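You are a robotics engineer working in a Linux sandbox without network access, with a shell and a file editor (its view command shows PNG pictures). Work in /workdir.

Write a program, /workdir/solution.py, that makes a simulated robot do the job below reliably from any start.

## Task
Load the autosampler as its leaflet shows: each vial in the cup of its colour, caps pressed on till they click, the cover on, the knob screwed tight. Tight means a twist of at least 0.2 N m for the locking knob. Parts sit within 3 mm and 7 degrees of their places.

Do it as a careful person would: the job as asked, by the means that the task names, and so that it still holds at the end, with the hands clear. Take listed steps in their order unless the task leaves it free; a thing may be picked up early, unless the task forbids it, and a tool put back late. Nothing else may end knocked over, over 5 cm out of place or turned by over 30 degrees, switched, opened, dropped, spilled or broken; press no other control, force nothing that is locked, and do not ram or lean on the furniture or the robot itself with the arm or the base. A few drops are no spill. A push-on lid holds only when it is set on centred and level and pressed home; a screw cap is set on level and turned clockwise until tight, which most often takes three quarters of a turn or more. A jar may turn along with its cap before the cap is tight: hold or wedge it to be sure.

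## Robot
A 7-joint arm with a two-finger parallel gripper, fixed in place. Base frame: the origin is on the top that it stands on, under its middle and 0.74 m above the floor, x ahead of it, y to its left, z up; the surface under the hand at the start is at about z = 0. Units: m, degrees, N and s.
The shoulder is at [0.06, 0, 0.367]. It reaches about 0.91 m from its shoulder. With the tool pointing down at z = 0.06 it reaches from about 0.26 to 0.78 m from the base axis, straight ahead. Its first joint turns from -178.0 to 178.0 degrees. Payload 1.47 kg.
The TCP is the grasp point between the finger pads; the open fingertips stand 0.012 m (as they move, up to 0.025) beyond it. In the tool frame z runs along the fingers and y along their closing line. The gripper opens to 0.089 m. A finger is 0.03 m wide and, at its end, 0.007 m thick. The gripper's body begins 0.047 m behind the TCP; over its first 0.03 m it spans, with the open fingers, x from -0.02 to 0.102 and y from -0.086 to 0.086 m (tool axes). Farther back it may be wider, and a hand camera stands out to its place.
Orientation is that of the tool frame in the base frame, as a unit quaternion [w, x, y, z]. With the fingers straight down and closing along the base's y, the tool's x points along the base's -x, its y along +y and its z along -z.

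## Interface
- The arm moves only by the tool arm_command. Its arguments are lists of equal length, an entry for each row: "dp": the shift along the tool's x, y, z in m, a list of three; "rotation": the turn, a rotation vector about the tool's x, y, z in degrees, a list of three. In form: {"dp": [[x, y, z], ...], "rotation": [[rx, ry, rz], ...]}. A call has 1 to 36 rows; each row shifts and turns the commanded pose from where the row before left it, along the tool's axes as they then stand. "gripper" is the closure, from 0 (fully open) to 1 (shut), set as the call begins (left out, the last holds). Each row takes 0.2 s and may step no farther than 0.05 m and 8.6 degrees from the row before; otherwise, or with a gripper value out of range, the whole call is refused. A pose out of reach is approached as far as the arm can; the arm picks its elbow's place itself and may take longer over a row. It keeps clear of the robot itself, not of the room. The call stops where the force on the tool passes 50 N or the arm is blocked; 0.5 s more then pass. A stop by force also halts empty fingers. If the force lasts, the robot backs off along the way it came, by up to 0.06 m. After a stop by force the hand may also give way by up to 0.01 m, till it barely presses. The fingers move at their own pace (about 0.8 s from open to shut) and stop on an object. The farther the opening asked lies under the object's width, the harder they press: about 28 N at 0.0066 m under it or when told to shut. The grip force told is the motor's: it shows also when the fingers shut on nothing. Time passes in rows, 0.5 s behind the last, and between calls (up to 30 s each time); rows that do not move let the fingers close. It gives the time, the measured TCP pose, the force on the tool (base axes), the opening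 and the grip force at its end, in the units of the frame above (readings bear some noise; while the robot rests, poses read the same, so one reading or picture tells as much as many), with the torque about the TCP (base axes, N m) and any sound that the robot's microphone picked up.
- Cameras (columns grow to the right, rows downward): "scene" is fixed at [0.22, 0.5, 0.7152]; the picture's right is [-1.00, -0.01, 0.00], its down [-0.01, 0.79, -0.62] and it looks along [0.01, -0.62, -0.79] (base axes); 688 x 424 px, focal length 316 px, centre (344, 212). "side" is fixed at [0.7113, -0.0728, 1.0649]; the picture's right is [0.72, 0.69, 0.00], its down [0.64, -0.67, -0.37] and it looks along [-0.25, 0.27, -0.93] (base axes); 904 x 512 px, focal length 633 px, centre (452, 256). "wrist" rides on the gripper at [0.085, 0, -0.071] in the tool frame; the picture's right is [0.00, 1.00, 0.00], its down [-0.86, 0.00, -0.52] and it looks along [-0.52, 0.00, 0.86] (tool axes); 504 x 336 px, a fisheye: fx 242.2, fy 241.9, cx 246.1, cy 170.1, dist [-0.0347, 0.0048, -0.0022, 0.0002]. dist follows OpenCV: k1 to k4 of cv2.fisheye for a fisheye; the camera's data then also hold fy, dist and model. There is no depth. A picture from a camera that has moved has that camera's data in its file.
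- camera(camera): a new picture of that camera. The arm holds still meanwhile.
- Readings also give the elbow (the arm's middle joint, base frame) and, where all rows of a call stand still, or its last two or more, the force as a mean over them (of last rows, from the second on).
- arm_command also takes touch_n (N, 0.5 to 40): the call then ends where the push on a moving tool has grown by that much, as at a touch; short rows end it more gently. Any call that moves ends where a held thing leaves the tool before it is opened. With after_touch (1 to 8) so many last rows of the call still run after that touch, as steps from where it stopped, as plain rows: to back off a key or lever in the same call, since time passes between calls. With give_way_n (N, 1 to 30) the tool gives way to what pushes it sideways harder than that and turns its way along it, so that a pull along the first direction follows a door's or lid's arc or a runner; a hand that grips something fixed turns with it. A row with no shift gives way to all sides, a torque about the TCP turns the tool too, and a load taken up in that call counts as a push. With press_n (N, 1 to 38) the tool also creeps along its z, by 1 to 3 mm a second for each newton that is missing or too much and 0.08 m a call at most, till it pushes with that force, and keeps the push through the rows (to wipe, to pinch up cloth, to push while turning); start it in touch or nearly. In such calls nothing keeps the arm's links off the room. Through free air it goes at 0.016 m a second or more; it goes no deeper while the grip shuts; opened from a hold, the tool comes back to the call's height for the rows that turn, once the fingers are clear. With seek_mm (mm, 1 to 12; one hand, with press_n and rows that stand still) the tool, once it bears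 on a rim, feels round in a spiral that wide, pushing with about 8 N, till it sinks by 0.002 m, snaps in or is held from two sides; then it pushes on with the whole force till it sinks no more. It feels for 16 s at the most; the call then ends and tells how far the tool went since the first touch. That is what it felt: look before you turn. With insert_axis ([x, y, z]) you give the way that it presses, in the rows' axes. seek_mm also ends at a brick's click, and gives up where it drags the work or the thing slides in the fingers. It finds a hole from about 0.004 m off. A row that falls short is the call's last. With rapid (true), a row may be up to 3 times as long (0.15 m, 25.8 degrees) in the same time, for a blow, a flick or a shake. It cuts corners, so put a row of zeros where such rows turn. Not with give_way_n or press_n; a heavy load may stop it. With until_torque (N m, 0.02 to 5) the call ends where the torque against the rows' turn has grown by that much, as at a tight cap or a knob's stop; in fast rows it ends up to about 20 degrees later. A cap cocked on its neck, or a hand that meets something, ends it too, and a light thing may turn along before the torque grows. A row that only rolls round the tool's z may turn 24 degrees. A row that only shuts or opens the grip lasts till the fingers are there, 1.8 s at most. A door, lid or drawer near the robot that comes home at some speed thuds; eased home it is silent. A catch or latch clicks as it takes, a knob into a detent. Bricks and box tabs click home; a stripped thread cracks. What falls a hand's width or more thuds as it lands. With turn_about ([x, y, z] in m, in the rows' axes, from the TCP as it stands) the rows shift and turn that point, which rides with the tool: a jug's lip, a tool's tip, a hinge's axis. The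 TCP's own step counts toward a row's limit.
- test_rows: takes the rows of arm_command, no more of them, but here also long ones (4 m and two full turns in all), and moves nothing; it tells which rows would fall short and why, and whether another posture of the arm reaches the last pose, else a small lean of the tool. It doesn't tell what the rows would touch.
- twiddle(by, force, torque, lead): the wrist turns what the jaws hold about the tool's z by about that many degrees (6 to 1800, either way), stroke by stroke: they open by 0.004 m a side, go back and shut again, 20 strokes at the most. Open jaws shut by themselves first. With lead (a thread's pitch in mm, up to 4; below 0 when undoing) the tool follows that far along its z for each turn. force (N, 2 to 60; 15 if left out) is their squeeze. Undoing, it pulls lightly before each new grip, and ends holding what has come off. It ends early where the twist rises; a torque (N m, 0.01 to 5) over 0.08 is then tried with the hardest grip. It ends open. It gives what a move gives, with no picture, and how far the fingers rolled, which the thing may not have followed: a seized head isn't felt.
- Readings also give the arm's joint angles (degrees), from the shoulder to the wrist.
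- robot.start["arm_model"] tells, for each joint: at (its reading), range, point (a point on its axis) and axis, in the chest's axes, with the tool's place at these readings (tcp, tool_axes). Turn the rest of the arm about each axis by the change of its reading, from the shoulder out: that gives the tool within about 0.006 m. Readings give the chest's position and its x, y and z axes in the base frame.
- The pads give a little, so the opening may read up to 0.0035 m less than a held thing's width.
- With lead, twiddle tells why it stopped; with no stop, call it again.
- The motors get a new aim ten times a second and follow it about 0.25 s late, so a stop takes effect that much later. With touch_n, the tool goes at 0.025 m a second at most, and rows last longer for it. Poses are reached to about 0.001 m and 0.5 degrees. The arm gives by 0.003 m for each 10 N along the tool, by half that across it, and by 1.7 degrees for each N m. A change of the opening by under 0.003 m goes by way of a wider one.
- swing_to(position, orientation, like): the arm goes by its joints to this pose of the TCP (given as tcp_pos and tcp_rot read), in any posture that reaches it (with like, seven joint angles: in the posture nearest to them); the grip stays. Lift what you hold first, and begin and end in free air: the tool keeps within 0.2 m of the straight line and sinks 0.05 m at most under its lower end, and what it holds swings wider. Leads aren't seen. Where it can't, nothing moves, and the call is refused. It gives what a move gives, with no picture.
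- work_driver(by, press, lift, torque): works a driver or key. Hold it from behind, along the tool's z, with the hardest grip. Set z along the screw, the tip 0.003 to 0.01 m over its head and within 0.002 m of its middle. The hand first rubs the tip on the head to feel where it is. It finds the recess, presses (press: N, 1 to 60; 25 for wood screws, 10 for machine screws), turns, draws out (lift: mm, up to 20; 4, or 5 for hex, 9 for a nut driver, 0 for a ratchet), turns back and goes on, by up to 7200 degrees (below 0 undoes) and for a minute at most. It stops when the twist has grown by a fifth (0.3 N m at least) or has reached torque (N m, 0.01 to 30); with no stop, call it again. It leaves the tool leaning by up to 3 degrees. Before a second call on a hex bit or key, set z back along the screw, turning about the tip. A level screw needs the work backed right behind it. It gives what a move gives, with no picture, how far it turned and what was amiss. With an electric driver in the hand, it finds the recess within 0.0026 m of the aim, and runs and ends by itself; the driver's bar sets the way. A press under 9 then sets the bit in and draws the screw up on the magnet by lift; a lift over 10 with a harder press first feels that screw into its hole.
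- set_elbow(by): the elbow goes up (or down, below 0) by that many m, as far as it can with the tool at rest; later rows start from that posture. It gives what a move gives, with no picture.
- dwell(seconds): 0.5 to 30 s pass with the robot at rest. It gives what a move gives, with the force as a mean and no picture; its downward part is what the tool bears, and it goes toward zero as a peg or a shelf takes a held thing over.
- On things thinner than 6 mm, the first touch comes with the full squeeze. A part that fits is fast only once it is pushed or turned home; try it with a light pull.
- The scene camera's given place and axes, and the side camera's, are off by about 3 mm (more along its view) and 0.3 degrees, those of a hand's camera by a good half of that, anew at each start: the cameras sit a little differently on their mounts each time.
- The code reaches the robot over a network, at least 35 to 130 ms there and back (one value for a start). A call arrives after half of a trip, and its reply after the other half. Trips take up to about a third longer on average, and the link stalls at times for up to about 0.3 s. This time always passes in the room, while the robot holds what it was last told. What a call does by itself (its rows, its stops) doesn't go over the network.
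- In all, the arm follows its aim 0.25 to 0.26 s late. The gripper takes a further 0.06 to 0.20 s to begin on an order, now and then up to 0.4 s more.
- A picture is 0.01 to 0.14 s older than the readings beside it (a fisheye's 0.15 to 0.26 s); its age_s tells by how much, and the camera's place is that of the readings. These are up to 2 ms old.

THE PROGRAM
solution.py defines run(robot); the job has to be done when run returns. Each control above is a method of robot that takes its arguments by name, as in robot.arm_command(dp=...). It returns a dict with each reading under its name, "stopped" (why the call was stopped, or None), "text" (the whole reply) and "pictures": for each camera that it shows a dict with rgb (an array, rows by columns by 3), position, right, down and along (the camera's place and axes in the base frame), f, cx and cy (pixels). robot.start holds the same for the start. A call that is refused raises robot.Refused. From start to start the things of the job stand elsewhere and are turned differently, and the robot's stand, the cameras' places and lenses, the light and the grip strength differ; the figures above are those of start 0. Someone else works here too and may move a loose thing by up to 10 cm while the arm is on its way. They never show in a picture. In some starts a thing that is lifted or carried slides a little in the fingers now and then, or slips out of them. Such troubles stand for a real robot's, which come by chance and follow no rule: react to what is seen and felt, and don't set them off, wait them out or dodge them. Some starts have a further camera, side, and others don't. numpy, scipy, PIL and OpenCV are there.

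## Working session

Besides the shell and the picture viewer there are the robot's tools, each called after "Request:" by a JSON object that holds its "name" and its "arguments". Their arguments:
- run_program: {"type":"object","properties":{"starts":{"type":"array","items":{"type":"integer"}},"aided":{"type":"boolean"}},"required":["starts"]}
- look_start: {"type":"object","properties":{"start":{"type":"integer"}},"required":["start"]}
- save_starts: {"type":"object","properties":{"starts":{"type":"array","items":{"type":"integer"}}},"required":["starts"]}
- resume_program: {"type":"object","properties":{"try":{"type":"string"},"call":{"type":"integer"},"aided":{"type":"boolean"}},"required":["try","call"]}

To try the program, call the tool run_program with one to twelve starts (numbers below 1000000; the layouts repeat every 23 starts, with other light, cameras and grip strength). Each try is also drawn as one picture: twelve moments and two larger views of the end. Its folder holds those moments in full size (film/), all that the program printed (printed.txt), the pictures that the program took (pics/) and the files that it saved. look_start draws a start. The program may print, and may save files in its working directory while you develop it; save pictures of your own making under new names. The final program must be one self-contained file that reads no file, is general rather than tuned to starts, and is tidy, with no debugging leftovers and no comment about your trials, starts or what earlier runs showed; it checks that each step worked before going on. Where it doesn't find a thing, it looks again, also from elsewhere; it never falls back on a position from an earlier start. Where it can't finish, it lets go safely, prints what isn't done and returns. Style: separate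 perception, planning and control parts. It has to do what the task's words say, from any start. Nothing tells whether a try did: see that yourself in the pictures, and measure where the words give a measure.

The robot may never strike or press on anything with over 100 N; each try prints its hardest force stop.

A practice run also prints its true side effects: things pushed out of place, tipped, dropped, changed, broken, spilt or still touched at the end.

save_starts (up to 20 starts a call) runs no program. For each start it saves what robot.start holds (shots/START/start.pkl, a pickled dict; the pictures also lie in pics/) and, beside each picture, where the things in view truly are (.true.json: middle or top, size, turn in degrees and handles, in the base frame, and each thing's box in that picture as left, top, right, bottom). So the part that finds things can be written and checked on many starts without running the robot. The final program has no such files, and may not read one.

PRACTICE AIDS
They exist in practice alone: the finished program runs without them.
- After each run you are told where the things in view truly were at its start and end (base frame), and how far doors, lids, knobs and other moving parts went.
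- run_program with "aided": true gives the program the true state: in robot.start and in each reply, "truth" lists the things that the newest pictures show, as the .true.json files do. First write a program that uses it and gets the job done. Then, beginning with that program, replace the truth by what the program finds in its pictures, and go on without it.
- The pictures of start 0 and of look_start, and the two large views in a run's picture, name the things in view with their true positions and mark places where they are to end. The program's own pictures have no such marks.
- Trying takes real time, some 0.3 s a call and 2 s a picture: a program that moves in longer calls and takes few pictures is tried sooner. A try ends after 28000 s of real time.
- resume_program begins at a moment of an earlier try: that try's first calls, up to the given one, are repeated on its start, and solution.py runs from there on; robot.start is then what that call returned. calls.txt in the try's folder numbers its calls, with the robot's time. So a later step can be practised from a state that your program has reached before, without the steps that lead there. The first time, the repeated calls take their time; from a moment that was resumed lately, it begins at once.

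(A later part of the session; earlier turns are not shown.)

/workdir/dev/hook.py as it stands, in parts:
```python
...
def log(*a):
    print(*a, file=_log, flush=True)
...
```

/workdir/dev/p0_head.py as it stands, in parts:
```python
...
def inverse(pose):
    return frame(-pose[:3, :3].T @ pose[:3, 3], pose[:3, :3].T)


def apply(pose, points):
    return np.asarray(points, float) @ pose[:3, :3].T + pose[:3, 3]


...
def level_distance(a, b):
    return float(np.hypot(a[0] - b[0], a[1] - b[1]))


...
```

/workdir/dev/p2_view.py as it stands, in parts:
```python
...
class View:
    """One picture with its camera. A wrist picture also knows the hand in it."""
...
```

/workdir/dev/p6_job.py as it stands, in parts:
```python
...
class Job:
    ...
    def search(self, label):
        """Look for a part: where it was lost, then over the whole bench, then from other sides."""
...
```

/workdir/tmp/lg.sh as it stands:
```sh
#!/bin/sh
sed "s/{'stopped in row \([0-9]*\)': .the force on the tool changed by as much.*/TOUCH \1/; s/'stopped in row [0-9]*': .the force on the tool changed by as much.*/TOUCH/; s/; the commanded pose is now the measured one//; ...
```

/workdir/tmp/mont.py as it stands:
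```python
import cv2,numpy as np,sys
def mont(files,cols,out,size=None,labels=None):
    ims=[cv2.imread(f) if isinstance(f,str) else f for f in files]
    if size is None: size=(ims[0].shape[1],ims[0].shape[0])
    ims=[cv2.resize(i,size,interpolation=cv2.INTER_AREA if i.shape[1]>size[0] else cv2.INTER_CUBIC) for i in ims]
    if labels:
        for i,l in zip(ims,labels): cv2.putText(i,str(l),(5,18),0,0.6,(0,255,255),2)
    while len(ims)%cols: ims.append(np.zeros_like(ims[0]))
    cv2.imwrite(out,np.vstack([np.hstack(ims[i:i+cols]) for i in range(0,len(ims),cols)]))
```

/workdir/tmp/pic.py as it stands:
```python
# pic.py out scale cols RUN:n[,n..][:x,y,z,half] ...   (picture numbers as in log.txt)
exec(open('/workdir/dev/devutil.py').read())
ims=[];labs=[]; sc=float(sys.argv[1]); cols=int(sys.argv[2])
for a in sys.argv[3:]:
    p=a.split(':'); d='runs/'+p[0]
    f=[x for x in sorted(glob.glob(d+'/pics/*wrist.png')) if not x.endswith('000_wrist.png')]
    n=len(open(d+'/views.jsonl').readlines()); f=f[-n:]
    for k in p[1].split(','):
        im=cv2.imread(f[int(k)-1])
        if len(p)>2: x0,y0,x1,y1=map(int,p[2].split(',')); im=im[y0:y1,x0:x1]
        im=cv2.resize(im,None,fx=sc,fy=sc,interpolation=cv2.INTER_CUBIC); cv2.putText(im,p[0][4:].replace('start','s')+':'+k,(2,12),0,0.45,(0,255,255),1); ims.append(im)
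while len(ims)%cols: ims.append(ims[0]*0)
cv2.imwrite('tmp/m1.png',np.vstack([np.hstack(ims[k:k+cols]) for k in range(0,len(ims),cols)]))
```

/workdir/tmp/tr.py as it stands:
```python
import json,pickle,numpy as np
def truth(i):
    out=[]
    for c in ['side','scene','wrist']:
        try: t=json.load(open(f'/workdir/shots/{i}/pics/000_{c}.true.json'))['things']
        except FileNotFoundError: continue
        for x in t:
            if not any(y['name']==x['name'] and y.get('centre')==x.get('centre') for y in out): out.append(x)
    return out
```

```bash
cd /workdir; sh tmp/lg.sh runs/021_start54 230 | awk '/SLOT .* cap at cup/{f=1} f' | head -150
```

```text
SLOT white cap at cup 1
 #182 396.0 n1 {'gripper': 0.545} -> [583. 113.6 150.9] r19 t-0.0 F [0.2 0.3 0.2] g40.3/0 q3=5 
 #183 401.2 n23 -> [225.1 141.7 100.5] r-3 t-7.7 F [0. 0. 0.2] g40.3/0 q3=18 
 #184 picture 57 rerr [ 1.2 -0.5 -0.2] pose-aim [-0.4 -0.6 1.4]
hover white cap was [218. 136.2 0. ] d [-0.6 -0.1 0. ] rot [0. 0. 0.] score 0.79
 #185 403.3 n7 -> [222.1 139.2 74.6] r-3 t-7.7 F [-0.1 0.3 -0.1] g40.3/0 q3=18 
 #186 406.5 n13 {'touch_n': 4.0} -> [216.7 136. 29.7] r-3 t-7.7 F [-0.3 -0.1 0.1] g40.3/0 q3=0 
 #187 407.6 n1 {'gripper': 1.0} -> [216.7 135.9 29.6] r-3 t-7.7 F [ 0.1 -0. -0.3] g23.4/28 q3=0 
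 #188 picture 58 rerr [ 0.8 -0.3 -0.3] pose-aim [-1.3 -0.3 0.4]
picked white cap was [217.1 136.6 -0. ] d [ 0. -0.5 -0. ] rot [-0. -0. -0.] score 0.63
 #189 413.6 n26 -> [300.5 251.2 53.9] r-1 t-7.7 F [ 0.3 -0.1 -0. ] g23.4/28 q3=17 
 #190 415.9 n9 {'touch_n': 2.0} -> [300.9 251.9 29.2] r-1 t-7.6 F [0.6 0.1 1. ] g23.4/28 q3=15 TOUCH 8
 #191 417.1 n1 {'gripper': 0.624} -> [300.8 251.8 29.1] r-1 t-7.7 F [ 0. 0.2 -0.1] g33.4/0 q3=15 
 #192 419.4 n9 -> [301.1 252.8 74.1] r-1 t-7.7 F [ 0.1 -0.1 0.3] g33.4/0 q3=22 
 #193 420.5 n1 {'gripper': 0.545} -> [301.1 252.8 74. ] r-1 t-7.7 F [ 0.1 0.4 -0.1] g40.4/0 q3=22 
 #194 424.1 n15 -> [301.7 251.5 97.1] r-1 t-0.1 F [0.2 0.3 0.1] g40.4/0 q3=24 
 #195 picture 59 rerr [ 0.8 -0.5 -0.1] pose-aim [ 0.1 -0.5 0.3]
hover white cap was [301.7 252. 0. ] d [0. 0.3 0. ] rot [0. 0. 0.] score 0.68
 #196 426.2 n7 -> [302.4 252.5 71.9] r-1 t-0.1 F [-0.1 0.1 0. ] g40.4/0 q3=18 
 #197 429.4 n13 {'touch_n': 4.0} -> [299.4 252.3 27.4] r-1 t-0.1 F [0.1 0.1 0.1] g40.4/0 q3=7 
 #198 430.6 n1 {'gripper': 1.0} -> [299.4 252.3 27.4] r-1 t-0.1 F [ 0.1 0.2 -0. ] g23.0/28 q3=7 
 #199 picture 60 rerr [ 1.2 -0.2 -0.3] pose-aim [-1.3 0.3 0.1]
picked white cap was [300.5 253.5 0. ] d [ 0.5 -0.1 0. ] rot [-0. 0. 0.] score 0.55
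 #200 436.8 n27 -> [541.6 94.2 142.8] r-10 t-0.3 F [-0.2 -0.2 -0.1] g23.0/28 q3=9 
 #201 picture 61 rerr [ 1. -0.4 0. ] pose-aim [ 0.7 -0.4 -0. ]
held white cap was [ 1.3 0.4 27.2] d [ 0. -0.1 -0.2] rot [ 0. -0.7 -0. ] score 0.62
 before 0.61
 #202 438.1 n3 -> [541.5 94.4 139.5] r-11 t-0.2 F [ 0.1 -0.1 -0.1] g23.0/28 q3=9 
 #203 439.5 n7 {'touch_n': 3.0} -> [542. 95.5 133.5] r-11 t-0.2 F [-0.3 -0.5 -0.4] g23.0/28 q3=9 TOUCH 4
 #204 441.0 n6 {'touch_n': 7.0} -> [542.3 95.6 128.9] r-11 t-0.3 F [-0.7 -0.6 1.2] g23.0/28 q3=8 TOUCH 5
 #205 442.2 n6 {'touch_n': 7.0} -> [542.2 95.9 127.9] r-11 t-0.3 F [ 0.1 0.2 -0.1] g23.0/28 q3=8 {'heard': 'snap', TOUCH
 #206 443.7 n1 {'gripper': 0.624} -> [541.5 96.6 128.8] r-11 t-0.2 F [-0. -0.1 -0.1] g33.1/0 q3=8 
 #207 446.1 n9 -> [543.4 97. 173.6] r-11 t-0.2 F [ 0.2 -0. 0. ] g33.1/0 q3=9 
 #208 picture 62 rerr [ 0.9 -0.4 -0.1] pose-aim [1.8 1.5 0.5]
seated white cap was [542. 94.7 100. ] d [-0.1 0.8 0. ] rot [0. 0. 0.] score 0.81
SLOT red cap at cup 2
 #209 447.2 n1 {'gripper': 0.545} -> [543.3 97. 173.4] r-11 t-0.2 F [0.1 0.1 0.1] g40.4/0 q3=9 
 #210 451.5 n18 -> [476.6 357.3 96.6] r-3 t-0.1 F [ 0. -0. 0.3] g40.4/0 q3=17 
 #211 picture 63 rerr [ 0.8 -0.1 -0. ] pose-aim [-0.6 0.3 -0.3]
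hover red cap was [477.2 357.4 0. ] d [-0.5 -0.2 0. ] rot [0. 0. 0.] score 0.84
 #212 453.6 n7 -> [476.8 357.1 71.2] r-3 t-0.1 F [ 0.1 -0.1 0.1] g40.4/0 q3=16 
 #213 456.8 n13 {'touch_n': 4.0} -> [476.3 357.8 26.1] r-3 t-0.1 F [ 0.2 -0.2 0.1] g40.4/0 q3=13 
 #214 458.3 n1 {'gripper': 1.0} -> [476.3 357.8 26.1] r-3 t-0.1 F [-0.1 -0. -0.1] g23.7/28 q3=13 
 #215 picture 64 rerr [ 1.1 -0.4 -0.3] pose-aim [ 0. 0.2 -1. ]
picked red cap was [476.6 357.4 -0. ] d [ 0. -0.5 -0. ] rot [ 0. -0. -0.] score 0.76
 #216 465.2 n30 -> [528.1 52.3 142.2] r-43 t-0.0 F [ 0.2 0.3 -0.2] g23.7/28 q3=0 
 #217 picture 65 rerr [ 1.1 -0.2 -0.2] pose-aim [2.1 0.2 0.4]
held red cap was [-0.4 0.4 25.8] d [ 1.1 -0.1 -0.6] rot [0. 6.6 0. ] score 0.69
 before 0.62
 #218 466.8 n4 -> [526.3 51.7 138.5] r-44 t0.0 F [0. 0. 0.6] g23.7/28 q3=0 
 #219 468.1 n7 {'touch_n': 3.0} -> [526.2 53.6 132.2] r-44 t0.0 F [0.3 0.8 0.6] g23.7/27 q3=0 TOUCH 4
 #220 469.9 n6 {'touch_n': 7.0} -> [525.5 53.6 125.6] r-44 t0.0 F [-3. -0.3 5.8] g23.7/28 q3=0 {'heard': 'snap', TOUCH
 #221 470.9 n1 {'gripper': 0.624} -> [525.5 53.6 125.5] r-44 t0.0 F [0.1 0.2 0.1] g33.6/0 q3=0 
 #222 473.3 n9 -> [525.2 53.3 171. ] r-44 t0.0 F [ 0. -0.1 0.1] g33.6/0 q3=0 
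 #223 picture 66 rerr [ 1.3 -0.6 -0.1] pose-aim [-0.1 -0. 0.4]
seated red cap was [524.9 53. 100. ] d [0.3 0. 0. ] rot [0. 0. 0.] score 0.79
SLOT blue cap at cup 3
 #224 474.8 n1 {'gripper': 0.545} -> [525.5 52.9 171.1] r-44 t0.0 F [-0.1 0.1 0. ] g40.7/0 q3=0 
 #225 478.4 n15 -> [456.9 167.1 103.5] r-82 t0.1 F [ 0. -0.1 -0. ] g40.7/0 q3=2 
 #226 picture 67 rerr [ 1.1 -0.4 -0.2] pose-aim [-0.8 0. 0.2]
hover blue cap was [457.6 167.4 6. ] d [-0.1 -0.1 0. ] rot [0. 0. 0.] score 0.77
 #227 480.5 n7 -> [457.2 166.3 78.1] r-82 t0.1 F [ 0. 0.1 -0. ] g40.7/0 q3=2 
 #228 483.7 n13 {'touch_n': 4.0} -> [456.3 167.5 32.9] r-83 t0.1 F [-0.2 -0.2 -0. ] g40.7/0 q3=1 
 #229 485.1 n1 {'gripper': 1.0} -> [456.2 167.4 32.8] r-82 t0.1 F [-0. 0.1 -0. ] g23.6/28 q3=1 
 #230 picture 68 rerr [ 1.1 -0.5 0.1] pose-aim [-0.9 -0. 0.1]
picked blue cap was [456.5 166.8 6. ] d [-1.1 1.4 -0. ] rot [-0. 0. 0.] score 0.63
 #231 491.5 n28 -> [544.6 11.1 143.8] r6 t-0.1 F [ 0.1 -0. -0.2] g23.6/28 q3=2 
 #232 picture 69 rerr [ 1.3 -0.2 -0.1] pose-aim [1.2 0.4 0.3]
held blue cap was [-1.2 0.2 27.1] d [-0.7 0.1 -0.1] rot [-0. -3.8 -0. ] score 0.66
 before 0.61
 #233 493.1 n4 -> [544.9 12.9 140.2] r6 t-0.1 F [ 0.1 -0. -0.4] g23.6/28 q3=2 
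 #234 494.5 n7 {'touch_n': 3.0} -> [544.5 11.8 132.7] r6 t-0.1 F [ 0.2 -0.1 1.1] g23.6/28 q3=2 TOUCH 4
 #235 495.8 n5 {'touch_n': 7.0} -> [546.3 11.8 130.9] r6 t-0.1 F [-0.7 0.5 1.2] g23.6/28 q3=2 TOUCH 4
 #236 497.1 n6 {'touch_n': 7.0} -> [547. 11.8 130.5] r6 t-0.1 F [ 0. -0.2 0.4] g23.6/28 q3=2 TOUCH 3
 #237 498.9 n6 {'touch_n': 14.0} -> [548.3 12.1 125.5] r6 t0.2 F [-1.4 -0.3 10.9] g23.1/28 q3=2 
RETRY []
 #238 500.6 n6 -> [541.9 11. 137. ] r6 t-0.0 F [-0.3 0.2 0.2] g23.1/28 q3=2 
 #239 503.5 n11 -> [543.2 10.8 142.4] r5 t-0.3 F [-0. 0.1 -0.1] g23.1/27 q3=2 
 #240 picture 70 rerr [ 1.1 -0.2 0. ] pose-aim [-0.4 -0.1 -0.4]
held blue cap was [-1.2 0.2 27.1] d [-4.4 0.1 0.7] rot [ -0. -25.1 -0. ] score 0.77
 before 0.41
 #241 507.3 n15 -> [534.7 9.7 139.6] r6 t24.9 F [-0.1 -0.1 0.1] g23.1/28 q3=15 
 #242 509.3 n7 {'touch_n': 3.0} -> [534.5 10.2 125.2] r6 t24.8 F [-0.2 -0.1 -0.6] g23.1/28 q3=13 
 #243 510.7 n4 {'touch_n': 7.0} -> [535.6 9.8 122.2] r6 t25.5 F [-1.2 0.6 6.1] g23.1/28 q3=13 
 #244 511.9 n3 {'touch_n': 14.0} -> [535.9 9.8 122.1] r6 t25.5 F [-0.8 0.2 6.8] g23.1/28 q3=13 
RETRY []
 #245 513.9 n7 -> [533.6 10.2 142.5] r6 t25.1 F [-0.2 0.1 -0.1] g23.1/28 q3=15 
 #246 516.9 n12 -> [533.6 8.1 141.7] r14 t24.8 F [-0.3 -0.1 -0.2] g23.1/28 q3=29 
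 #247 picture 71 rerr [ 1.5 -0. 0. ] pose-aim [-0.9 -0.7 -1.3]
held blue cap was [-5.6 0.4 27.8] d [ 0.5 0. -1.4] rot [ 0. -8.4 0. ] score 0.82
 before 0.76
 #248 518.3 n3 -> [534.8 8.7 138.4] r13 t25.1 F [ 0. 0.1 -0.1] g23.1/28 q3=26 
 #249 520.3 n7 {'touch_n': 3.0} -> [535.4 9.6 123.7] r13 t25.1 F [0.1 0.1 0.1] g23.1/28 q3=23 
 #250 521.7 n4 {'touch_n': 7.0} -> [535.2 9.6 119.4] r13 t25.1 F [-0.1 -0. -0. ] g23.1/28 q3=22 
 #251 522.9 n3 {'touch_n': 14.0} -> [535.2 9.6 119.4] r13 t25.1 F [-0.1 -0.1 0. ] g23.1/28 q3=22 
RETRY []
 #252 524.8 n7 -> [536.9 10. 142.1] r13 t24.9 F [-0. -0.3 0.2] g23.1/28 q3=28 
TROUBLE it does not go on
SLOT blue cap at cup 3
 #253 530.9 n21 -> [393.6 14.4 62. ] r-18 t25.1 F [0.3 0.2 0. ] g23.1/28 q3=166 
 #254 533.2 n9 {'touch_n': 2.0} -> [393. 14.1 35.3] r-18 t25.1 F [-1.7 0.5 3.3] g23.1/28 q3=175 TOUCH 9
 #255 534.4 n1 {'gripper': 0.624} -> [392.9 14.1 35.2] r-18 t25.1 F [ 0.1 -0.2 0.1] g33.6/0 q3=175 
 #256 536.8 n9 -> [392.9 13.9 80.1] r-18 t25.3 F [ 0.3 -0.1 0.2] g33.6/0 q3=164 
 #257 537.9 n1 {'gripper': 0.545} -> [392.9 13.9 80. ] r-18 t25.3 F [-0.1 0.1 -0.2] g40.2/0 q3=164 
 #258 538.8 set_e n0 {'by': 0.2} -> [392.9 13.9 80. ] r-18 t25.3 F [ 0.4 0.3 -0.2] g40.2/0 q3=164 {'out of reach, approached as far as the arm can': 'row 1'}
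 #259 543.7 n20 -> [398.2 12.6 103.5] r-2 t-0.1 F [-0.1 -0.1 -0.5] g40.2/0 q3=116 
 #260 picture 72 rerr [ 1. -0.5 0.2] pose-aim [-1.5 -0. 0.5]
hover blue cap was [399.5 12. 6. ] d [-1.9 0.3 0. ] rot [0. 0. 0.] score 0.88
 #261 545.8 n7 -> [396.5 12.5 78.4] r-2 t-0.1 F [ 0.1 0.4 -0.2] g40.2/0 q3=120 
 #262 549.0 n13 {'touch_n': 4.0} -> [395.5 12.6 33.7] r-2 t-0.1 F [-0.2 0. -0.3] g40.2/0 q3=128 
 #263 550.1 n1 {'gripper': 1.0} -> [395.5 12.7 33.7] r-2 t-0.1 F [ 0.2 -0.1 0. ] g23.5/28 q3=128 
 #264 picture 73 rerr [ 1.2 -0.6 -0.3] pose-aim [-1.4 0.3 -0. ]
picked blue cap was [397.6 12.9 6. ] d [-0.4 -0.3 0. ] rot [-0. 0. 0.] score 0.82
 #265 551.4 set_e n0 {'by': 0.2} -> [395.9 12.4 33.2] r-2 t-0.1 F [ 0.1 -0.9 -0.2] g23.5/28 q3=144 {'out of reach, approached as far as the arm can': 'row 1'}
 #266 556.7 n23 -> [540.7 9.1 142.3] r6 t-0.2 F [-0.1 -0.2 0.1] g23.5/28 q3=130 
 #267 picture 74 rerr [ 1. -0.1 -0.1] pose-aim [ 0.1 -0.7 -0.4]
held blue cap was [ 1.5 0.3 27.2] d [ 1. -0. -1.5] rot [-0. -0.6 0. ] score 0.74
 before 0.72
 #268 558.1 n3 -> [539.2 9.8 138.1] r6 t-0.2 F [ 0.2 -0. -0.1] g23.5/28 q3=130 
 #269 560.1 n7 {'touch_n': 3.0} -> [539.3 10.3 124. ] r6 t-0.2 F [-0.4 -0. 0. ] g23.5/28 q3=131 
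 #270 561.5 n4 {'touch_n': 7.0} -> [540.1 9.7 119.3] r6 t-0.2 F [ 0.2 0.2 -0.3] g23.5/28 q3=131 
 #271 562.6 n3 {'touch_n': 14.0} -> [540.1 9.7 119.3] r6 t-0.2 F [-0.2 -0.1 -0.3] g23.5/28 q3=131 
RETRY []
 #272 564.6 n7 -> [540. 11.3 143.2] r6 t-0.2 F [0.1 0.2 0.1] g23.5/28 q3=130 
 #273 566.0 set_e n0 {'by': 0.2} -> [540.2 11.4 143.5] r6 t-0.1 F [0.3 0.5 0.2] g23.5/28 q3=165 {'out of reach, approached as far as the arm can': 'row 1'}
 #274 568.5 n9 -> [539.2 9.3 142.5] r6 t-0.2 F [-0.3 0.2 -0.4] g23.5/28 q3=153 
 #275 picture 75 rerr [ 1.4 -0.2 0. ] pose-aim [-0.3 -1. -0.4]
held blue cap was [ 1.5 0.3 27.2] d [ 1.1 -0. -1.6] rot [-0. -0.8 0. ] score 0.73
 before 0.7
 #276 569.9 n3 -> [540.1 10.7 139.1] r5 t-0.1 F [ 0. -0.1 -0. ] g23.5/28 q3=153 
 #277 571.9 n7 {'touch_n': 3.0} -> [540.7 11.2 124.3] r5 t-0.1 F [-0. -0.3 -0.4] g23.5/28 q3=144 
 #278 573.2 n4 {'touch_n': 7.0} -> [540.1 12.5 119.1] r5 t-0.1 F [ 0.4 -0.1 0.2] g23.5/28 q3=140 
 #279 574.4 n3 {'touch_n': 14.0} -> [540.2 12.5 119.3] r5 t-0.1 F [-0.2 0. -0.1] g23.5/27 q3=140 
RETRY []
 #280 576.4 n7 -> [541.3 10.2 143.3] r5 t-0.1 F [0.1 0.2 0.3] g23.5/28 q3=132 
 #281 577.5 set_e n0 {'by': 0.2} -> [541.4 10. 143.2] r5 t-0.1 F [-0.2 -0.6 0.2] g23.5/28 q3=147 {'out of reach, approached as far as the arm can': 'row 1'}
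 #282 580.0 n9 -> [540.8 10.2 143.1] r5 t-0.1 F [-0.2 -0.1 -0.2] g23.5/27 q3=136 
 #283 picture 76 rerr [ 0.9 -0.2 -0.2] pose-aim [ 0.1 -0.4 -0.3]
held blue cap was [ 1.5 0.3 27.2] d [ 1. -0. -1.5] rot [-0. -0.6 0. ] score 0.73
 before 0.72
 #284 581.6 n4 -> [539.6 10.4 139. ] r5 t-0.1 F [ 0.2 0.1 -0.2] g23.5/28 q3=132 
 #285 583.6 n7 {'touch_n': 3.0} -> [539.4 11.1 124.7] r5 t-0.1 F [ 0.1 -0. -0.1] g23.5/28 q3=133 
 #286 584.9 n4 {'touch_n': 7.0} -> [539.8 12.1 119.7] r5 t-0.1 F [ 0. -0.3 -0.1] g23.5/27 q3=133 
 #287 586.1 n3 {'touch_n': 14.0} -> [539.9 12.1 119.7] r5 t-0.1 F [-0.3 -0.3 -0.2] g23.5/27 q3=133 
RETRY []
 #288 588.1 n7 -> [538.9 10.7 142.1] r5 t-0.1 F [ 0. -0. 0.4] g23.5/28 q3=131 
TROUBLE it does not go on
SLOT blue cap at cup 3
 #289 589.2 set_e n0 {'by': 0.2} -> [539.2 11. 142.4] r5 t-0.1 F [0.5 0.8 0.1] g23.5/28 q3=147 {'out of reach, approached as far as the arm can': 'row 1'}
 #290 594.1 n21 -> [397.8 11.2 59.5] r-2 t-0.2 F [-0.1 -0. -0.1] g23.5/28 q3=140 
```

```bash
cd /workdir; cat > tmp/g1.py <<'EOF'
# true offset of cap vs vial at each call of the insertion
exec(open('/workdir/dev/devutil.py').read())
import re
rows=[]
for d in sys.argv[1:]:
    meta=[json.loads(l) for l in open(d+'/views.jsonl')]
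    f=[x for x in sorted(glob.glob(d+'/pics/*wrist.json')) if not x.endswith('000_wrist.json')][-len(meta):]
    ls=open(d+'/log.txt').read().split('\n'); last=None; seen=set(); slot=None
    for i,l in enumerate(ls):
        if l.startswith('SLOT'): slot=l
        m=re.search(r'#\d+ \S+ \S+ n\d+ (\{.*?\})? ?-> \[(.*?)\] r(\S+) t(\S+) F \[(.*?)\]',l)
        if m: last=np.array(m.group(2).split(),float)
        if l.startswith('held') and ' cap was' in l and slot not in seen:
            seen.add(slot)
            k=int(re.search(r'picture (\d+)',ls[i-1]).group(1)); T=meta[k-1]['truth']
            if not T: continue
            p=json.load(open(f[k-1])); p['rgb']=np.zeros((2,2,3)); t=View(p,0.023).tool
            caps=[o for o in T if 'cap' in o['name'] and 'centre' in o and np.linalg.norm(np.array(o['centre'])-apply(t,[0,0,0.02]))<0.012]
            if not caps: continue
            c=np.array(caps[0]['centre'])*1e3
            vs=[o for o in T if 'vial' in o['name'] and 'cap' not in o['name'] and 'centre' in o and level_distance(np.array(o['centre'])*1e3,c)<10]
            v=np.array(vs[0]['centre'])*1e3 if vs else np.array([np.nan]*3)
            out=[]; 
            for l2 in ls[i+2:i+9]:
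                m=re.search(r'#\d+ \S+ \S+ n\d+ (\{.*?\})? ?-> \[(.*?)\] r(\S+) t(\S+) F \[(.*?)\]',l2)
                if not m or 'gripper' in l2: break
                q=np.array(m.group(2).split(),float)-last+c; F=np.array(m.group(5).split(),float)
                e=t[:3,:3].T@np.r_[q[:2]-v[:2],0]
                out.append('(%4.1f %4.1f z%5.1f F%2.0f%s)'%(e[0],e[1],q[2]-6,F[2],'S' if 'snap' in l2 else 'k' if 'seek' in l2 else ' '))
            print(d[-2:],slot[-1],'t%.0f'%caps[0]['tilt'],' '.join(out),'RETRY' if any('RETRY' in x for x in ls[i+2:i+9]) else '')
EOF
python3 tmp/g1.py runs/021_start* 2>&1 | head -120; python3 - <<'EOF'
import json
m=[json.loads(l) for l in open('/workdir/runs/021_start54/views.jsonl')]
for o in m[68]['truth']: print(o)
EOF
```

```text
47 1 t2 ( 2.1  1.1 z113.2 F 0 ) ( 2.1  0.8 z107.2 F 1 ) ( 2.6  0.7 z101.6 F 2 ) ( 2.2  0.3 z100.3 F 0S) 
47 2 t3 ( 1.1  0.3 z114.1 F-0 ) ( 1.6  0.6 z107.0 F 0 ) ( 1.4  1.0 z105.0 F-0 ) ( 3.3  0.0 z100.4 F11 ) RETRY
47 3 t3 ( 0.3  0.2 z113.5 F-0 ) ( 0.8 -0.2 z107.5 F 2 ) ( 0.5  0.0 z106.7 F-2 ) ( 1.8 -0.6 z106.3 F 0S) 
47 4 t0 ( 1.4 -1.8 z111.6 F 0 ) ( 1.6 -1.7 z107.7 F 0 ) ( 1.1 -1.9 z100.7 F 7S) 
47 5 t0 (-0.5  1.1 z110.1 F-0 ) (-0.3  1.4 z 99.5 F 0S) 
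47 7 t0 ( 1.8  0.5 z110.9 F-0 ) ( 1.8  0.4 z 99.3 F-0S) 
48 1 t2 (-0.2 -0.5 z111.9 F 0 ) ( 0.0 -1.1 z105.8 F 0 ) ( 0.2 -0.9 z 99.8 F-1S) 
48 2 t1 ( 1.0 -0.6 z113.0 F-0 ) ( 1.5  0.7 z106.7 F 1 ) ( 1.4  0.6 z105.6 F 0S) 
48 3 t1 ( 0.3 -0.1 z113.1 F 0 ) ( 1.1 -0.5 z106.6 F 0 ) ( 0.3  0.0 z100.3 F 8S) 
48 5 t0 ( 0.0 -1.2 z112.5 F 0 ) (-0.3 -1.3 z106.5 F-0 ) ( 0.1 -0.4 z100.3 F 1S) 
48 6 t0 ( 0.7 -1.3 z111.7 F-0 ) ( 0.7 -0.4 z100.2 F-0S) 
49 1 t1 ( 0.7  0.2 z111.0 F-0 ) ( 1.3 -0.1 z100.6 F 0 ) ( 0.7 -0.2 z 99.7 F-1S) 
49 3 t2 (-0.0 -0.4 z112.9 F-0 ) ( 0.9  0.9 z107.4 F 0 ) ( 0.2 -0.2 z100.4 F 7S) 
49 5 t1 ( 2.3  0.5 z112.9 F-0 ) ( 2.2  0.3 z106.3 F 0 ) ( 1.8  0.3 z105.1 F-0S) 
49 6 t1 ( 0.9 -0.5 z111.1 F-0 ) ( 1.0 -0.4 z100.2 F 0S) 
52 1 t0 ( 2.6  0.9 z112.7 F-0 ) ( 3.0  1.1 z108.0 F 0 ) ( 3.9  0.6 z105.4 F-0 ) ( 3.7  0.9 z104.9 F 0 ) ( 4.4  0.6 z101.3 F 3 ) RETRY
52 2 t16 (-0.7  0.6 z111.6 F-0 ) (-0.1  0.2 z108.4 F 0 ) ( 0.1  0.1 z100.8 F 2 ) ( 0.3  0.1 z100.7 F 2 ) (-0.1  1.0 z 96.2 F10S) 
52 3 t1 ( 0.4 -0.5 z112.2 F-0 ) ( 1.3 -0.6 z106.3 F 1 ) ( 0.8 -1.0 z100.1 F 0S) 
52 4 t0 ( 0.9 -1.2 z112.2 F-0 ) ( 1.2 -0.8 z106.8 F 0 ) ( 2.0 -0.6 z100.2 F 5S) 
52 5 t0 (-0.2 -0.6 z111.8 F 0 ) ( 0.0 -0.1 z 99.7 F 1S) 
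52 6 t2 ( 0.6 -0.7 z113.8 F-0 ) ( 1.1 -1.1 z100.3 F-0S) 
54 1 t0 ( 0.9 -0.2 z112.7 F-0 ) ( 1.4 -1.3 z106.7 F-0 ) ( 1.7 -1.4 z102.1 F 1 ) ( 1.6 -1.7 z101.1 F-0S) 
54 2 t1 ( 1.3 -0.2 z113.3 F 1 ) ( 0.1 -1.7 z107.0 F 1 ) (-0.5 -1.3 z100.4 F 6S) 
54 3 t3 ( 3.5 -1.3 z114.4 F-0 ) ( 3.0 -0.3 z106.9 F 1 ) ( 4.8 -0.1 z105.1 F 1 ) ( 5.4  0.0 z104.7 F 0 ) ( 6.8 -0.1 z 99.7 F11 ) RETRY
56 1 t1 (-0.2 -0.0 z112.2 F 0 ) ( 0.7 -0.1 z101.4 F 1 ) ( 0.7 -0.4 z100.1 F-0S) 
56 3 t1 (-0.0 -1.0 z112.8 F-0 ) ( 0.7  1.1 z100.6 F 0S) 
56 5 t0 ( 0.6  0.8 z112.2 F-0 ) ( 0.6  0.8 z106.3 F 0 ) ( 0.2  0.9 z 99.2 F 1S) 
56 6 t0 ( 0.3  0.1 z111.4 F-0 ) ( 0.2 -0.8 z106.3 F 0 ) (-0.0 -0.5 z 99.8 F 4S) 
56 7 t1 (-0.2 -0.2 z112.5 F 0 ) (-0.8  0.1 z100.1 F-1S) 
56 8 t1 (-0.7 -0.2 z111.9 F-0 ) ( 0.7 -0.0 z100.2 F 0S) 
58 1 t1 ( 0.9  1.9 z112.5 F 0 ) ( 2.0  2.8 z108.3 F 0 ) ( 2.7  2.0 z107.6 F-0 ) ( 2.9  1.1 z101.9 F 5k) ( 2.9  1.5 z100.1 F 0S) 
58 2 t1 (-0.0 -1.2 z113.1 F 0 ) ( 0.8 -1.8 z100.1 F 0S) 
58 3 t2 ( 1.3 -1.0 z113.8 F-0 ) ( 1.4 -0.8 z107.6 F 0 ) ( 1.3 -1.8 z106.4 F 2 ) ( 2.3 -1.8 z101.1 F 0S) 
58 4 t0 (-0.2  1.8 z111.8 F 0 ) ( 0.8  1.9 z107.3 F 1 ) (-0.1  1.2 z100.7 F 7S) 
58 5 t0 ( 1.4 -0.4 z112.4 F-1 ) ( 0.8  0.1 z106.6 F 1 ) ( 1.6 -0.1 z 99.9 F 7S) 
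58 7 t1 (-0.0 -0.4 z113.8 F 0 ) (-0.3  0.3 z 98.4 F 2 ) ( 0.2  0.2 z 97.7 F 2S) 
62 1 t1 ( 0.5 -0.2 z110.9 F 0 ) (-0.1 -0.8 z100.8 F 1 ) ( 0.3 -0.6 z100.0 F-0S) 
62 2 t2 ( 0.6  0.1 z112.4 F-0 ) ( 0.5  1.7 z 99.8 F 0S) 
62 3 t14 (-1.4  0.1 z115.5 F-0 ) (-0.1 -1.2 z111.2 F 1 ) (-0.3 -1.5 z102.6 F 8 ) ( 0.7 -1.5 z 97.7 F 7S) 
62 4 t1 (-0.5 -2.1 z113.3 F-0 ) (-0.5 -1.1 z100.6 F 2S) 
62 5 t2 ( 1.7  1.8 z115.0 F-0 ) ( 2.6  0.1 z107.1 F 1 ) ( 1.4  1.0 z100.1 F 6S) 
62 7 t1 ( 1.9  0.4 z114.5 F 0 ) ( 2.3  0.2 z107.6 F 1 ) ( 1.9  0.4 z106.0 F-1S) 
67 1 t15 ( 2.6 -0.5 z115.1 F 0 ) ( 1.8 -0.9 z109.2 F 0 ) ( 2.2 -0.9 z103.8 F 6 ) ( 2.0 -1.1 z102.9 F 0 ) ( 3.4 -0.9 z 98.4 F 5 ) RETRY
67 3 t3 ( 1.8 -1.7 z112.5 F 0 ) ( 1.1 -0.8 z100.1 F 0S) 
67 4 t1 ( 1.6  0.1 z112.3 F 0 ) ( 1.1 -0.4 z106.2 F-1 ) ( 1.9 -0.2 z100.2 F 0S) 
67 6 t1 (-0.3 -1.4 z111.5 F-0 ) ( 0.3 -0.7 z 99.5 F-1S) 
67 7 t0 ( 2.9  0.1 z111.7 F 0 ) ( 2.2 -0.1 z107.4 F 1 ) ( 3.4 -0.6 z 99.9 F 5S) 
67 8 t0 (-0.5  2.0 z111.8 F 0 ) (-0.0  1.8 z106.8 F 1 ) ( 0.8  1.5 z100.0 F 6S) 
68 1 t1 (-0.6  0.4 z113.5 F-0 ) ( 0.4  0.1 z101.7 F 0 ) (-0.3  0.9 z100.9 F-1S) 
68 2 t1 ( 1.1 -0.1 z112.8 F-0 ) ( 0.8 -0.1 z 99.6 F 3S) 
68 3 t2 ( 2.8  0.9 z113.0 F 0 ) ( 3.5 -0.3 z108.0 F 0 ) ( 3.5  0.0 z107.0 F-0 ) ( 4.1  1.4 z100.1 F 6k) ( 4.8  1.2 z100.3 F 1S) 
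68 4 t1 ( 0.9  0.5 z112.0 F-0 ) ( 2.3 -0.0 z106.9 F 1 ) ( 2.0  0.5 z100.2 F 6S) 
68 6 t1 ( 2.3 -1.6 z112.2 F 0 ) ( 3.4 -1.8 z107.1 F 0 ) ( 3.0 -1.4 z105.8 F 0 ) (-3.4  0.9 z 99.1 F 7S) 
68 7 t0 ( 0.7 -1.0 z112.1 F 0 ) ( 0.3 -0.3 z100.8 F-0S) 
{'name': 'vial carousel', 'centre': [0.584, 0.053, 0.081], 'size': [0.156, 0.156, 0.066], 'yaw': -135.0, 'tilt': 0, 'foot_top_z': [0.048, 0.114]}
{'name': 'blank vial', 'centre': [0.541, 0.096, 0.082], 'size': [0.022, 0.022, 0.052], 'yaw': -118.0, 'tilt': 0, 'foot_top_z': [0.056, 0.108]}
{'name': 'standard vial', 'centre': [0.584, 0.114, 0.082], 'size': [0.022, 0.022, 0.052], 'yaw': 174.0, 'tilt': 0, 'foot_top_z': [0.056, 0.108]}
{'name': 'autosampler vial', 'centre': [0.541, 0.011, 0.082], 'size': [0.022, 0.022, 0.052], 'yaw': -53.0, 'tilt': 0, 'foot_top_z': [0.056, 0.108]}
{'name': 'autosampler vial', 'centre': [0.584, -0.007, 0.082], 'size': [0.022, 0.022, 0.052], 'yaw': 40.0, 'tilt': 0, 'foot_top_z': [0.056, 0.108]}
{'name': 'autosampler vial', 'centre': [0.626, 0.011, 0.082], 'size': [0.022, 0.022, 0.052], 'yaw': 84.0, 'tilt': 0, 'foot_top_z': [0.056, 0.108]}
{'name': 'autosampler vial', 'centre': [0.644, 0.053, 0.082], 'size': [0.022, 0.022, 0.052], 'yaw': -160.0, 'tilt': 0, 'foot_top_z': [0.056, 0.108]}
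{'name': 'autosampler vial', 'centre': [0.626, 0.095, 0.082], 'size': [0.022, 0.022, 0.052], 'yaw': 116.0, 'tilt': 0, 'foot_top_z': [0.056, 0.108]}
{'name': 'standard vial', 'centre': [0.524, 0.053, 0.082], 'size': [0.022, 0.022, 0.052], 'yaw': -137.0, 'tilt': 0, 'foot_top_z': [0.056, 0.108]}
{'name': 'carousel cover', 'centre': [0.463, -0.103, 0.015], 'size': [0.156, 0.156, 0.018], 'yaw': -135.0, 'tilt': 0, 'foot_top_z': [0.006, 0.024]}
{'name': 'snap cap', 'centre': [0.541, 0.096, 0.106], 'size': [0.024, 0.024, 0.012], 'yaw': -49.0, 'tilt': 0, 'foot_top_z': [0.1, 0.112]}
{'name': 'snap cap', 'centre': [0.524, 0.053, 0.106], 'size': [0.024, 0.024, 0.012], 'yaw': 175.0, 'tilt': 0, 'foot_top_z': [0.1, 0.112]}
{'name': 'snap cap', 'centre': [0.303, -0.104, 0.012], 'size': [0.024, 0.024, 0.012], 'yaw': -9.0, 'tilt': 0, 'foot_top_z': [0.006, 0.018]}
{'name': 'snap cap', 'centre': [0.544, 0.011, 0.124], 'size': [0.024, 0.024, 0.012], 'yaw': 132.0, 'tilt': 3, 'foot_top_z': [0.117, 0.131]}
{'name': 'snap cap', 'centre': [0.388, 0.22, 0.006], 'size': [0.024, 0.024, 0.012], 'yaw': -87.0, 'tilt': 0, 'foot_top_z': [0.0, 0.012]}
{'name': 'snap cap', 'centre': [0.316, 0.089, 0.006], 'size': [0.024, 0.024, 0.012], 'yaw': 113.0, 'tilt': 0, 'foot_top_z': [0.0, 0.012]}
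```

```bash
cd /workdir; cat > tmp/g2.py <<'EOF'
# decomposition of the cap's error
exec(open('/workdir/dev/devutil.py').read())
import re
A=[]
def vec(s): return np.array(s.split(),float)
for d in sys.argv[1:]:
    meta=[json.loads(l) for l in open(d+'/views.jsonl')]
    f=[x for x in sorted(glob.glob(d+'/pics/*wrist.json')) if not x.endswith('000_wrist.json')][-len(meta):]
    ls=open(d+'/log.txt').read().split('\n'); last=None; seen=set(); slot=None; B=[]
    def tool(k):
        p=json.load(open(f[k-1])); p['rgb']=np.zeros((2,2,3)); return View(p,0.023).tool
    for i,l in enumerate(ls):
        if l.startswith('SLOT'): slot=l
        if l.startswith('picked') and ' cap was' in l:
            kp=int(re.search(r'picture (\d+)',ls[i-1]).group(1)); m=re.search(r'was \[(.*?)\] d \[(.*?)\]',l); pw,pd=vec(m.group(1)),vec(m.group(2))
        if l.startswith('held') and ' cap was' in l and slot not in seen:
            seen.add(slot)
            k=int(re.search(r'picture (\d+)',ls[i-1]).group(1)); T=meta[k-1]['truth']
            if not T: continue
            t=tool(k); tp=tool(kp)
            def incap(T,t):
                c=[o for o in T if 'cap' in o['name'] and 'centre' in o and np.linalg.norm(np.array(o['centre'])-apply(t,[0,0,0.02]))<0.012]
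                return c[0] if c else None
            c,c0=incap(T,t),incap(meta[kp-1]['truth'],tp)
            if c is None or c0 is None or c['tilt']>8: continue
            m=re.search(r'was \[(.*?)\] d \[(.*?)\]',l); h,hd=vec(m.group(1)),vec(m.group(2))
            vs=[o for o in T if 'vial' in o['name'] and 'cap' not in o['name'] and 'centre' in o and level_distance(o['centre'],c['centre'])<.010]
            s=[x for x in ls[i:] if x.startswith('seated')]
            if not vs or not s: continue
            seat=vec(re.search(r'was \[(.*?)\]',s[0]).group(1))
            if level_distance(seat,np.array(vs[0]['centre'])*1e3)>8: continue
            R=t[:3,:3].T
            e_pick=tp[:3,:3].T@(np.array(c0['centre'])*1e3-(pw+pd+[0,0,6]))
            e_hover=tp[:3,:3].T@(np.array(c0['centre'])*1e3-(pw+[0,0,6]))
            e_held=apply(inverse(t),c['centre'])*1e3-(h-[0,0,6])
            e_seat=R@np.r_[(seat-np.array(vs[0]['centre'])*1e3)[:2],0]
            e_pose=R@vec(re.search(r'pose-aim \[(.*?)\]',ls[i-1]).group(1))
            B.append(np.r_[e_hover[:2],e_pick[:2],e_held,(e_held-hd),e_seat[:2],e_pose[:2],c['tilt']])
    B=np.array(B); A+=list(B)
    if len(B): print(d[-2:],len(B),np.round(B.mean(0),1))
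A=np.array(A); print('hover xy, pick xy, held xyz, remeasured xyz, seat xy, pose xy, tilt'); print(np.round(A.mean(0),2)); print(np.round(A.std(0),2)); print(np.round(abs(A).max(0),1))
EOF
python3 tmp/g2.py runs/021_start* runs/020_start* 2>&1 | head -120
```

```text
47 6 [ 0.7  0.5  1.4  0.2  1.1 -0.1 -0.7  1.2 -0.  -0.4 -0.7  0.2  0.3  0.2  1.3]
48 5 [-0.2  0.7  0.2  0.3  0.2  0.4 -0.2  0.2  0.4 -0.1  0.1 -0.8 -0.5 -0.   0.8]
49 4 [ 0.9 -0.4  1.6 -0.6  2.  -0.9 -0.7  3.6 -0.9 -1.6 -1.2  1.   0.3 -0.2  1.2]
52 5 [-0.1  0.3  0.5 -0.   0.7 -0.3 -0.5  0.8 -0.3 -0.3  0.1 -0.   0.1  0.3  0.6]
54 2 [-0.1 -0.8 -0.  -1.2 -0.7 -0.7 -0.3 -1.2 -0.6  0.1  0.9 -0.1  1.1 -0.5  0.5]
56 6 [-0.4 -0.1 -0.2 -0.3 -0.6 -0.5 -0.1 -0.5 -0.5 -0.2  0.9  0.3  0.  -0.1  0.7]
58 6 [ 0.3  0.3  0.8  0.1  1.   0.3 -0.4  1.6  0.3 -0.8 -0.8 -0.8  0.4  0.7  0.8]
62 5 [-0.  -0.8  0.6 -1.1  1.6 -1.1 -0.3  2.1 -1.1 -0.7 -0.8  1.1 -0.1  0.1  1.4]
67 5 [-0.3 -0.4  0.4 -0.7 -0.1  0.  -0.7  1.1  0.  -1.4  0.8 -0.3 -0.2  0.2  1. ]
68 6 [-0.   0.3  0.3  0.   0.5  0.6 -0.5  1.1  0.6 -0.8  0.4 -0.6  0.3 -0.6  1. ]
Traceback (most recent call last):
  File "/workdir/tmp/g2.py", line 20, in <module>
    t=tool(k); tp=tool(kp)
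                  ~~~~^^^^
  File "/workdir/tmp/g2.py", line 11, in tool
    p=json.load(open(f[k-1])); p['rgb']=np.zeros((2,2,3)); return View(p,0.023).tool
                     ~^^^^^
IndexError: list index out of range
```

```bash
cd /workdir; python3 tmp/g2.py runs/021_start* 2>&1 | tail -4; python3 tmp/pic.py 3 3 021_start54:68,69,70:150,20,350,200 021_start52:58,59,60:150,20,350,200; sh tmp/lg.sh runs/021_start52 230 | grep -n -B12 -A8 "RETRY" | head -60
```

```text
hover xy, pick xy, held xyz, remeasured xyz, seat xy, pose xy, tilt
[ 0.09  0.03  0.57 -0.24  0.63 -0.16 -0.43  1.05 -0.15 -0.64 -0.05 -0.04  0.12  0.04  0.96]
[0.66 0.67 0.8  0.67 0.88 0.66 0.58 1.43 0.66 1.   0.84 0.77 0.64 0.76 0.85]
[1.5 1.5 2.4 1.7 2.6 1.3 1.9 6.  1.3 3.8 2.1 1.7 1.7 3.  3. ]
270- #205 448.8 n1 {'gripper': 1.0} -> [ 342. -271. 26.9] r-2 t-0.2 F [-0.1 -0.1 -0.1] g23.3/26 q3=-2 
271- #206 picture 62 rerr [0.6 0.1 0.1] pose-aim [-0.6 1. 0. ]
272-picked white cap was [ 342.7 -271.5 -0. ] d [-0.5 -0.1 0. ] rot [-0. -0. 0.] score 0.61
273- #207 456.0 n32 -> [541.6 93.1 143.9] r-10 t-0.5 F [ 0. -0.2 0.3] g23.3/25 q3=13 
274- #208 picture 63 rerr [0.7 0.2 0.3] pose-aim [ 1.6 -1. 0.8]
275-held white cap was [ 1.2 0.5 27. ] d [-0.4 -0.1 0.2] rot [-0. 3.7 0. ] score 0.53
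276- before 0.51
277- #209 457.6 n4 -> [541.2 94.2 139.6] r-10 t-0.5 F [-0.2 -0.1 -0.4] g23.3/26 q3=13 
278- #210 458.9 n7 {'touch_n': 3.0} -> [541.6 94. 134.9] r-10 t-0.5 F [ 0.7 -0.8 0.1] g23.3/26 q3=13 TOUCH 4
279- #211 460.2 n6 {'touch_n': 7.0} -> [542.5 94.5 132.3] r-10 t-0.5 F [ 0.3 -0.1 -0.1] g23.3/26 q3=13 TOUCH 4
280- #212 461.4 n7 {'touch_n': 7.0} -> [542.3 94.2 131.8] r-10 t-0.5 F [0.2 0.3 0.3] g23.3/26 q3=13 TOUCH 3
281- #213 463.0 n6 {'touch_n': 14.0} -> [543. 94.5 128.2] r-10 t0.2 F [-1.4 0. 2.7] g23.3/26 q3=13 TOUCH 5
282:RETRY []
283- #214 464.8 n6 -> [542.7 94. 141.8] r-10 t0.1 F [ 0. -0. 0.2] g23.3/26 q3=13 
284- #215 467.3 n9 -> [541. 94.8 142.6] r-10 t0.1 F [-0.2 -0. 0. ] g23.3/26 q3=13 
285- #216 picture 64 rerr [0.7 0.1 0.2] pose-aim [ 1.4 0.1 -0.4]
286-held white cap was [ 1.2 0.5 27. ] d [-9. 0.1 4.5] rot [ 0. -20.5 0. ] score 0.69
287- before 0.3
288- #217 470.7 n13 -> [538.5 94.9 144.1] r-10 t20.3 F [ 0.2 -0.1 -0. ] g23.3/26 q3=-1 
289- #218 472.2 n7 {'touch_n': 3.0} -> [539. 95.2 133. ] r-10 t20.3 F [0.7 0. 1. ] g23.3/26 q3=-3 TOUCH 5
290- #219 473.4 n5 {'touch_n': 7.0} -> [539.5 95.4 132.7] r-10 t20.4 F [-0.1 0.2 0.6] g23.3/26 q3=-4 TOUCH 3
291- #220 475.0 n5 {'touch_n': 14.0} -> [541.7 95.5 130.9] r-10 t21.0 F [-0.6 -0.6 11.7] g23.3/26 q3=-5 
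292:RETRY []
293- #221 476.8 n6 -> [534. 93.2 141.9] r-10 t19.9 F [ 0.1 0.1 -0.1] g23.3/26 q3=-1 
294- #222 480.3 n14 -> [536.7 93.9 148.9] r-3 t20.2 F [-0.2 0. 0.1] g23.3/26 q3=6 
295- #223 picture 65 rerr [ 1. 0.2 -0.1] pose-aim [ 0.3 -0.2 0.2]
296-held white cap was [-7.8 0.6 31.5] d [ 5.1 -0.3 -4.2] rot [-0. 1. 0.] score 0.72
297- before 0.54
298- #224 482.1 n5 -> [534.6 94.9 138.8] r-3 t19.2 F [ 0.1 -0.2 0.1] g23.3/25 q3=4 
299- #225 483.6 n7 {'touch_n': 3.0} -> [534.9 94.4 129.8] r-3 t19.2 F [-0.8 0.1 0.2] g23.3/26 q3=2 TOUCH 5
300- #226 485.0 n6 {'touch_n': 7.0} -> [535.3 94.4 125.6] r-3 t19.6 F [-1. -0.2 2.6] g23.3/26 q3=1 TOUCH 4
```

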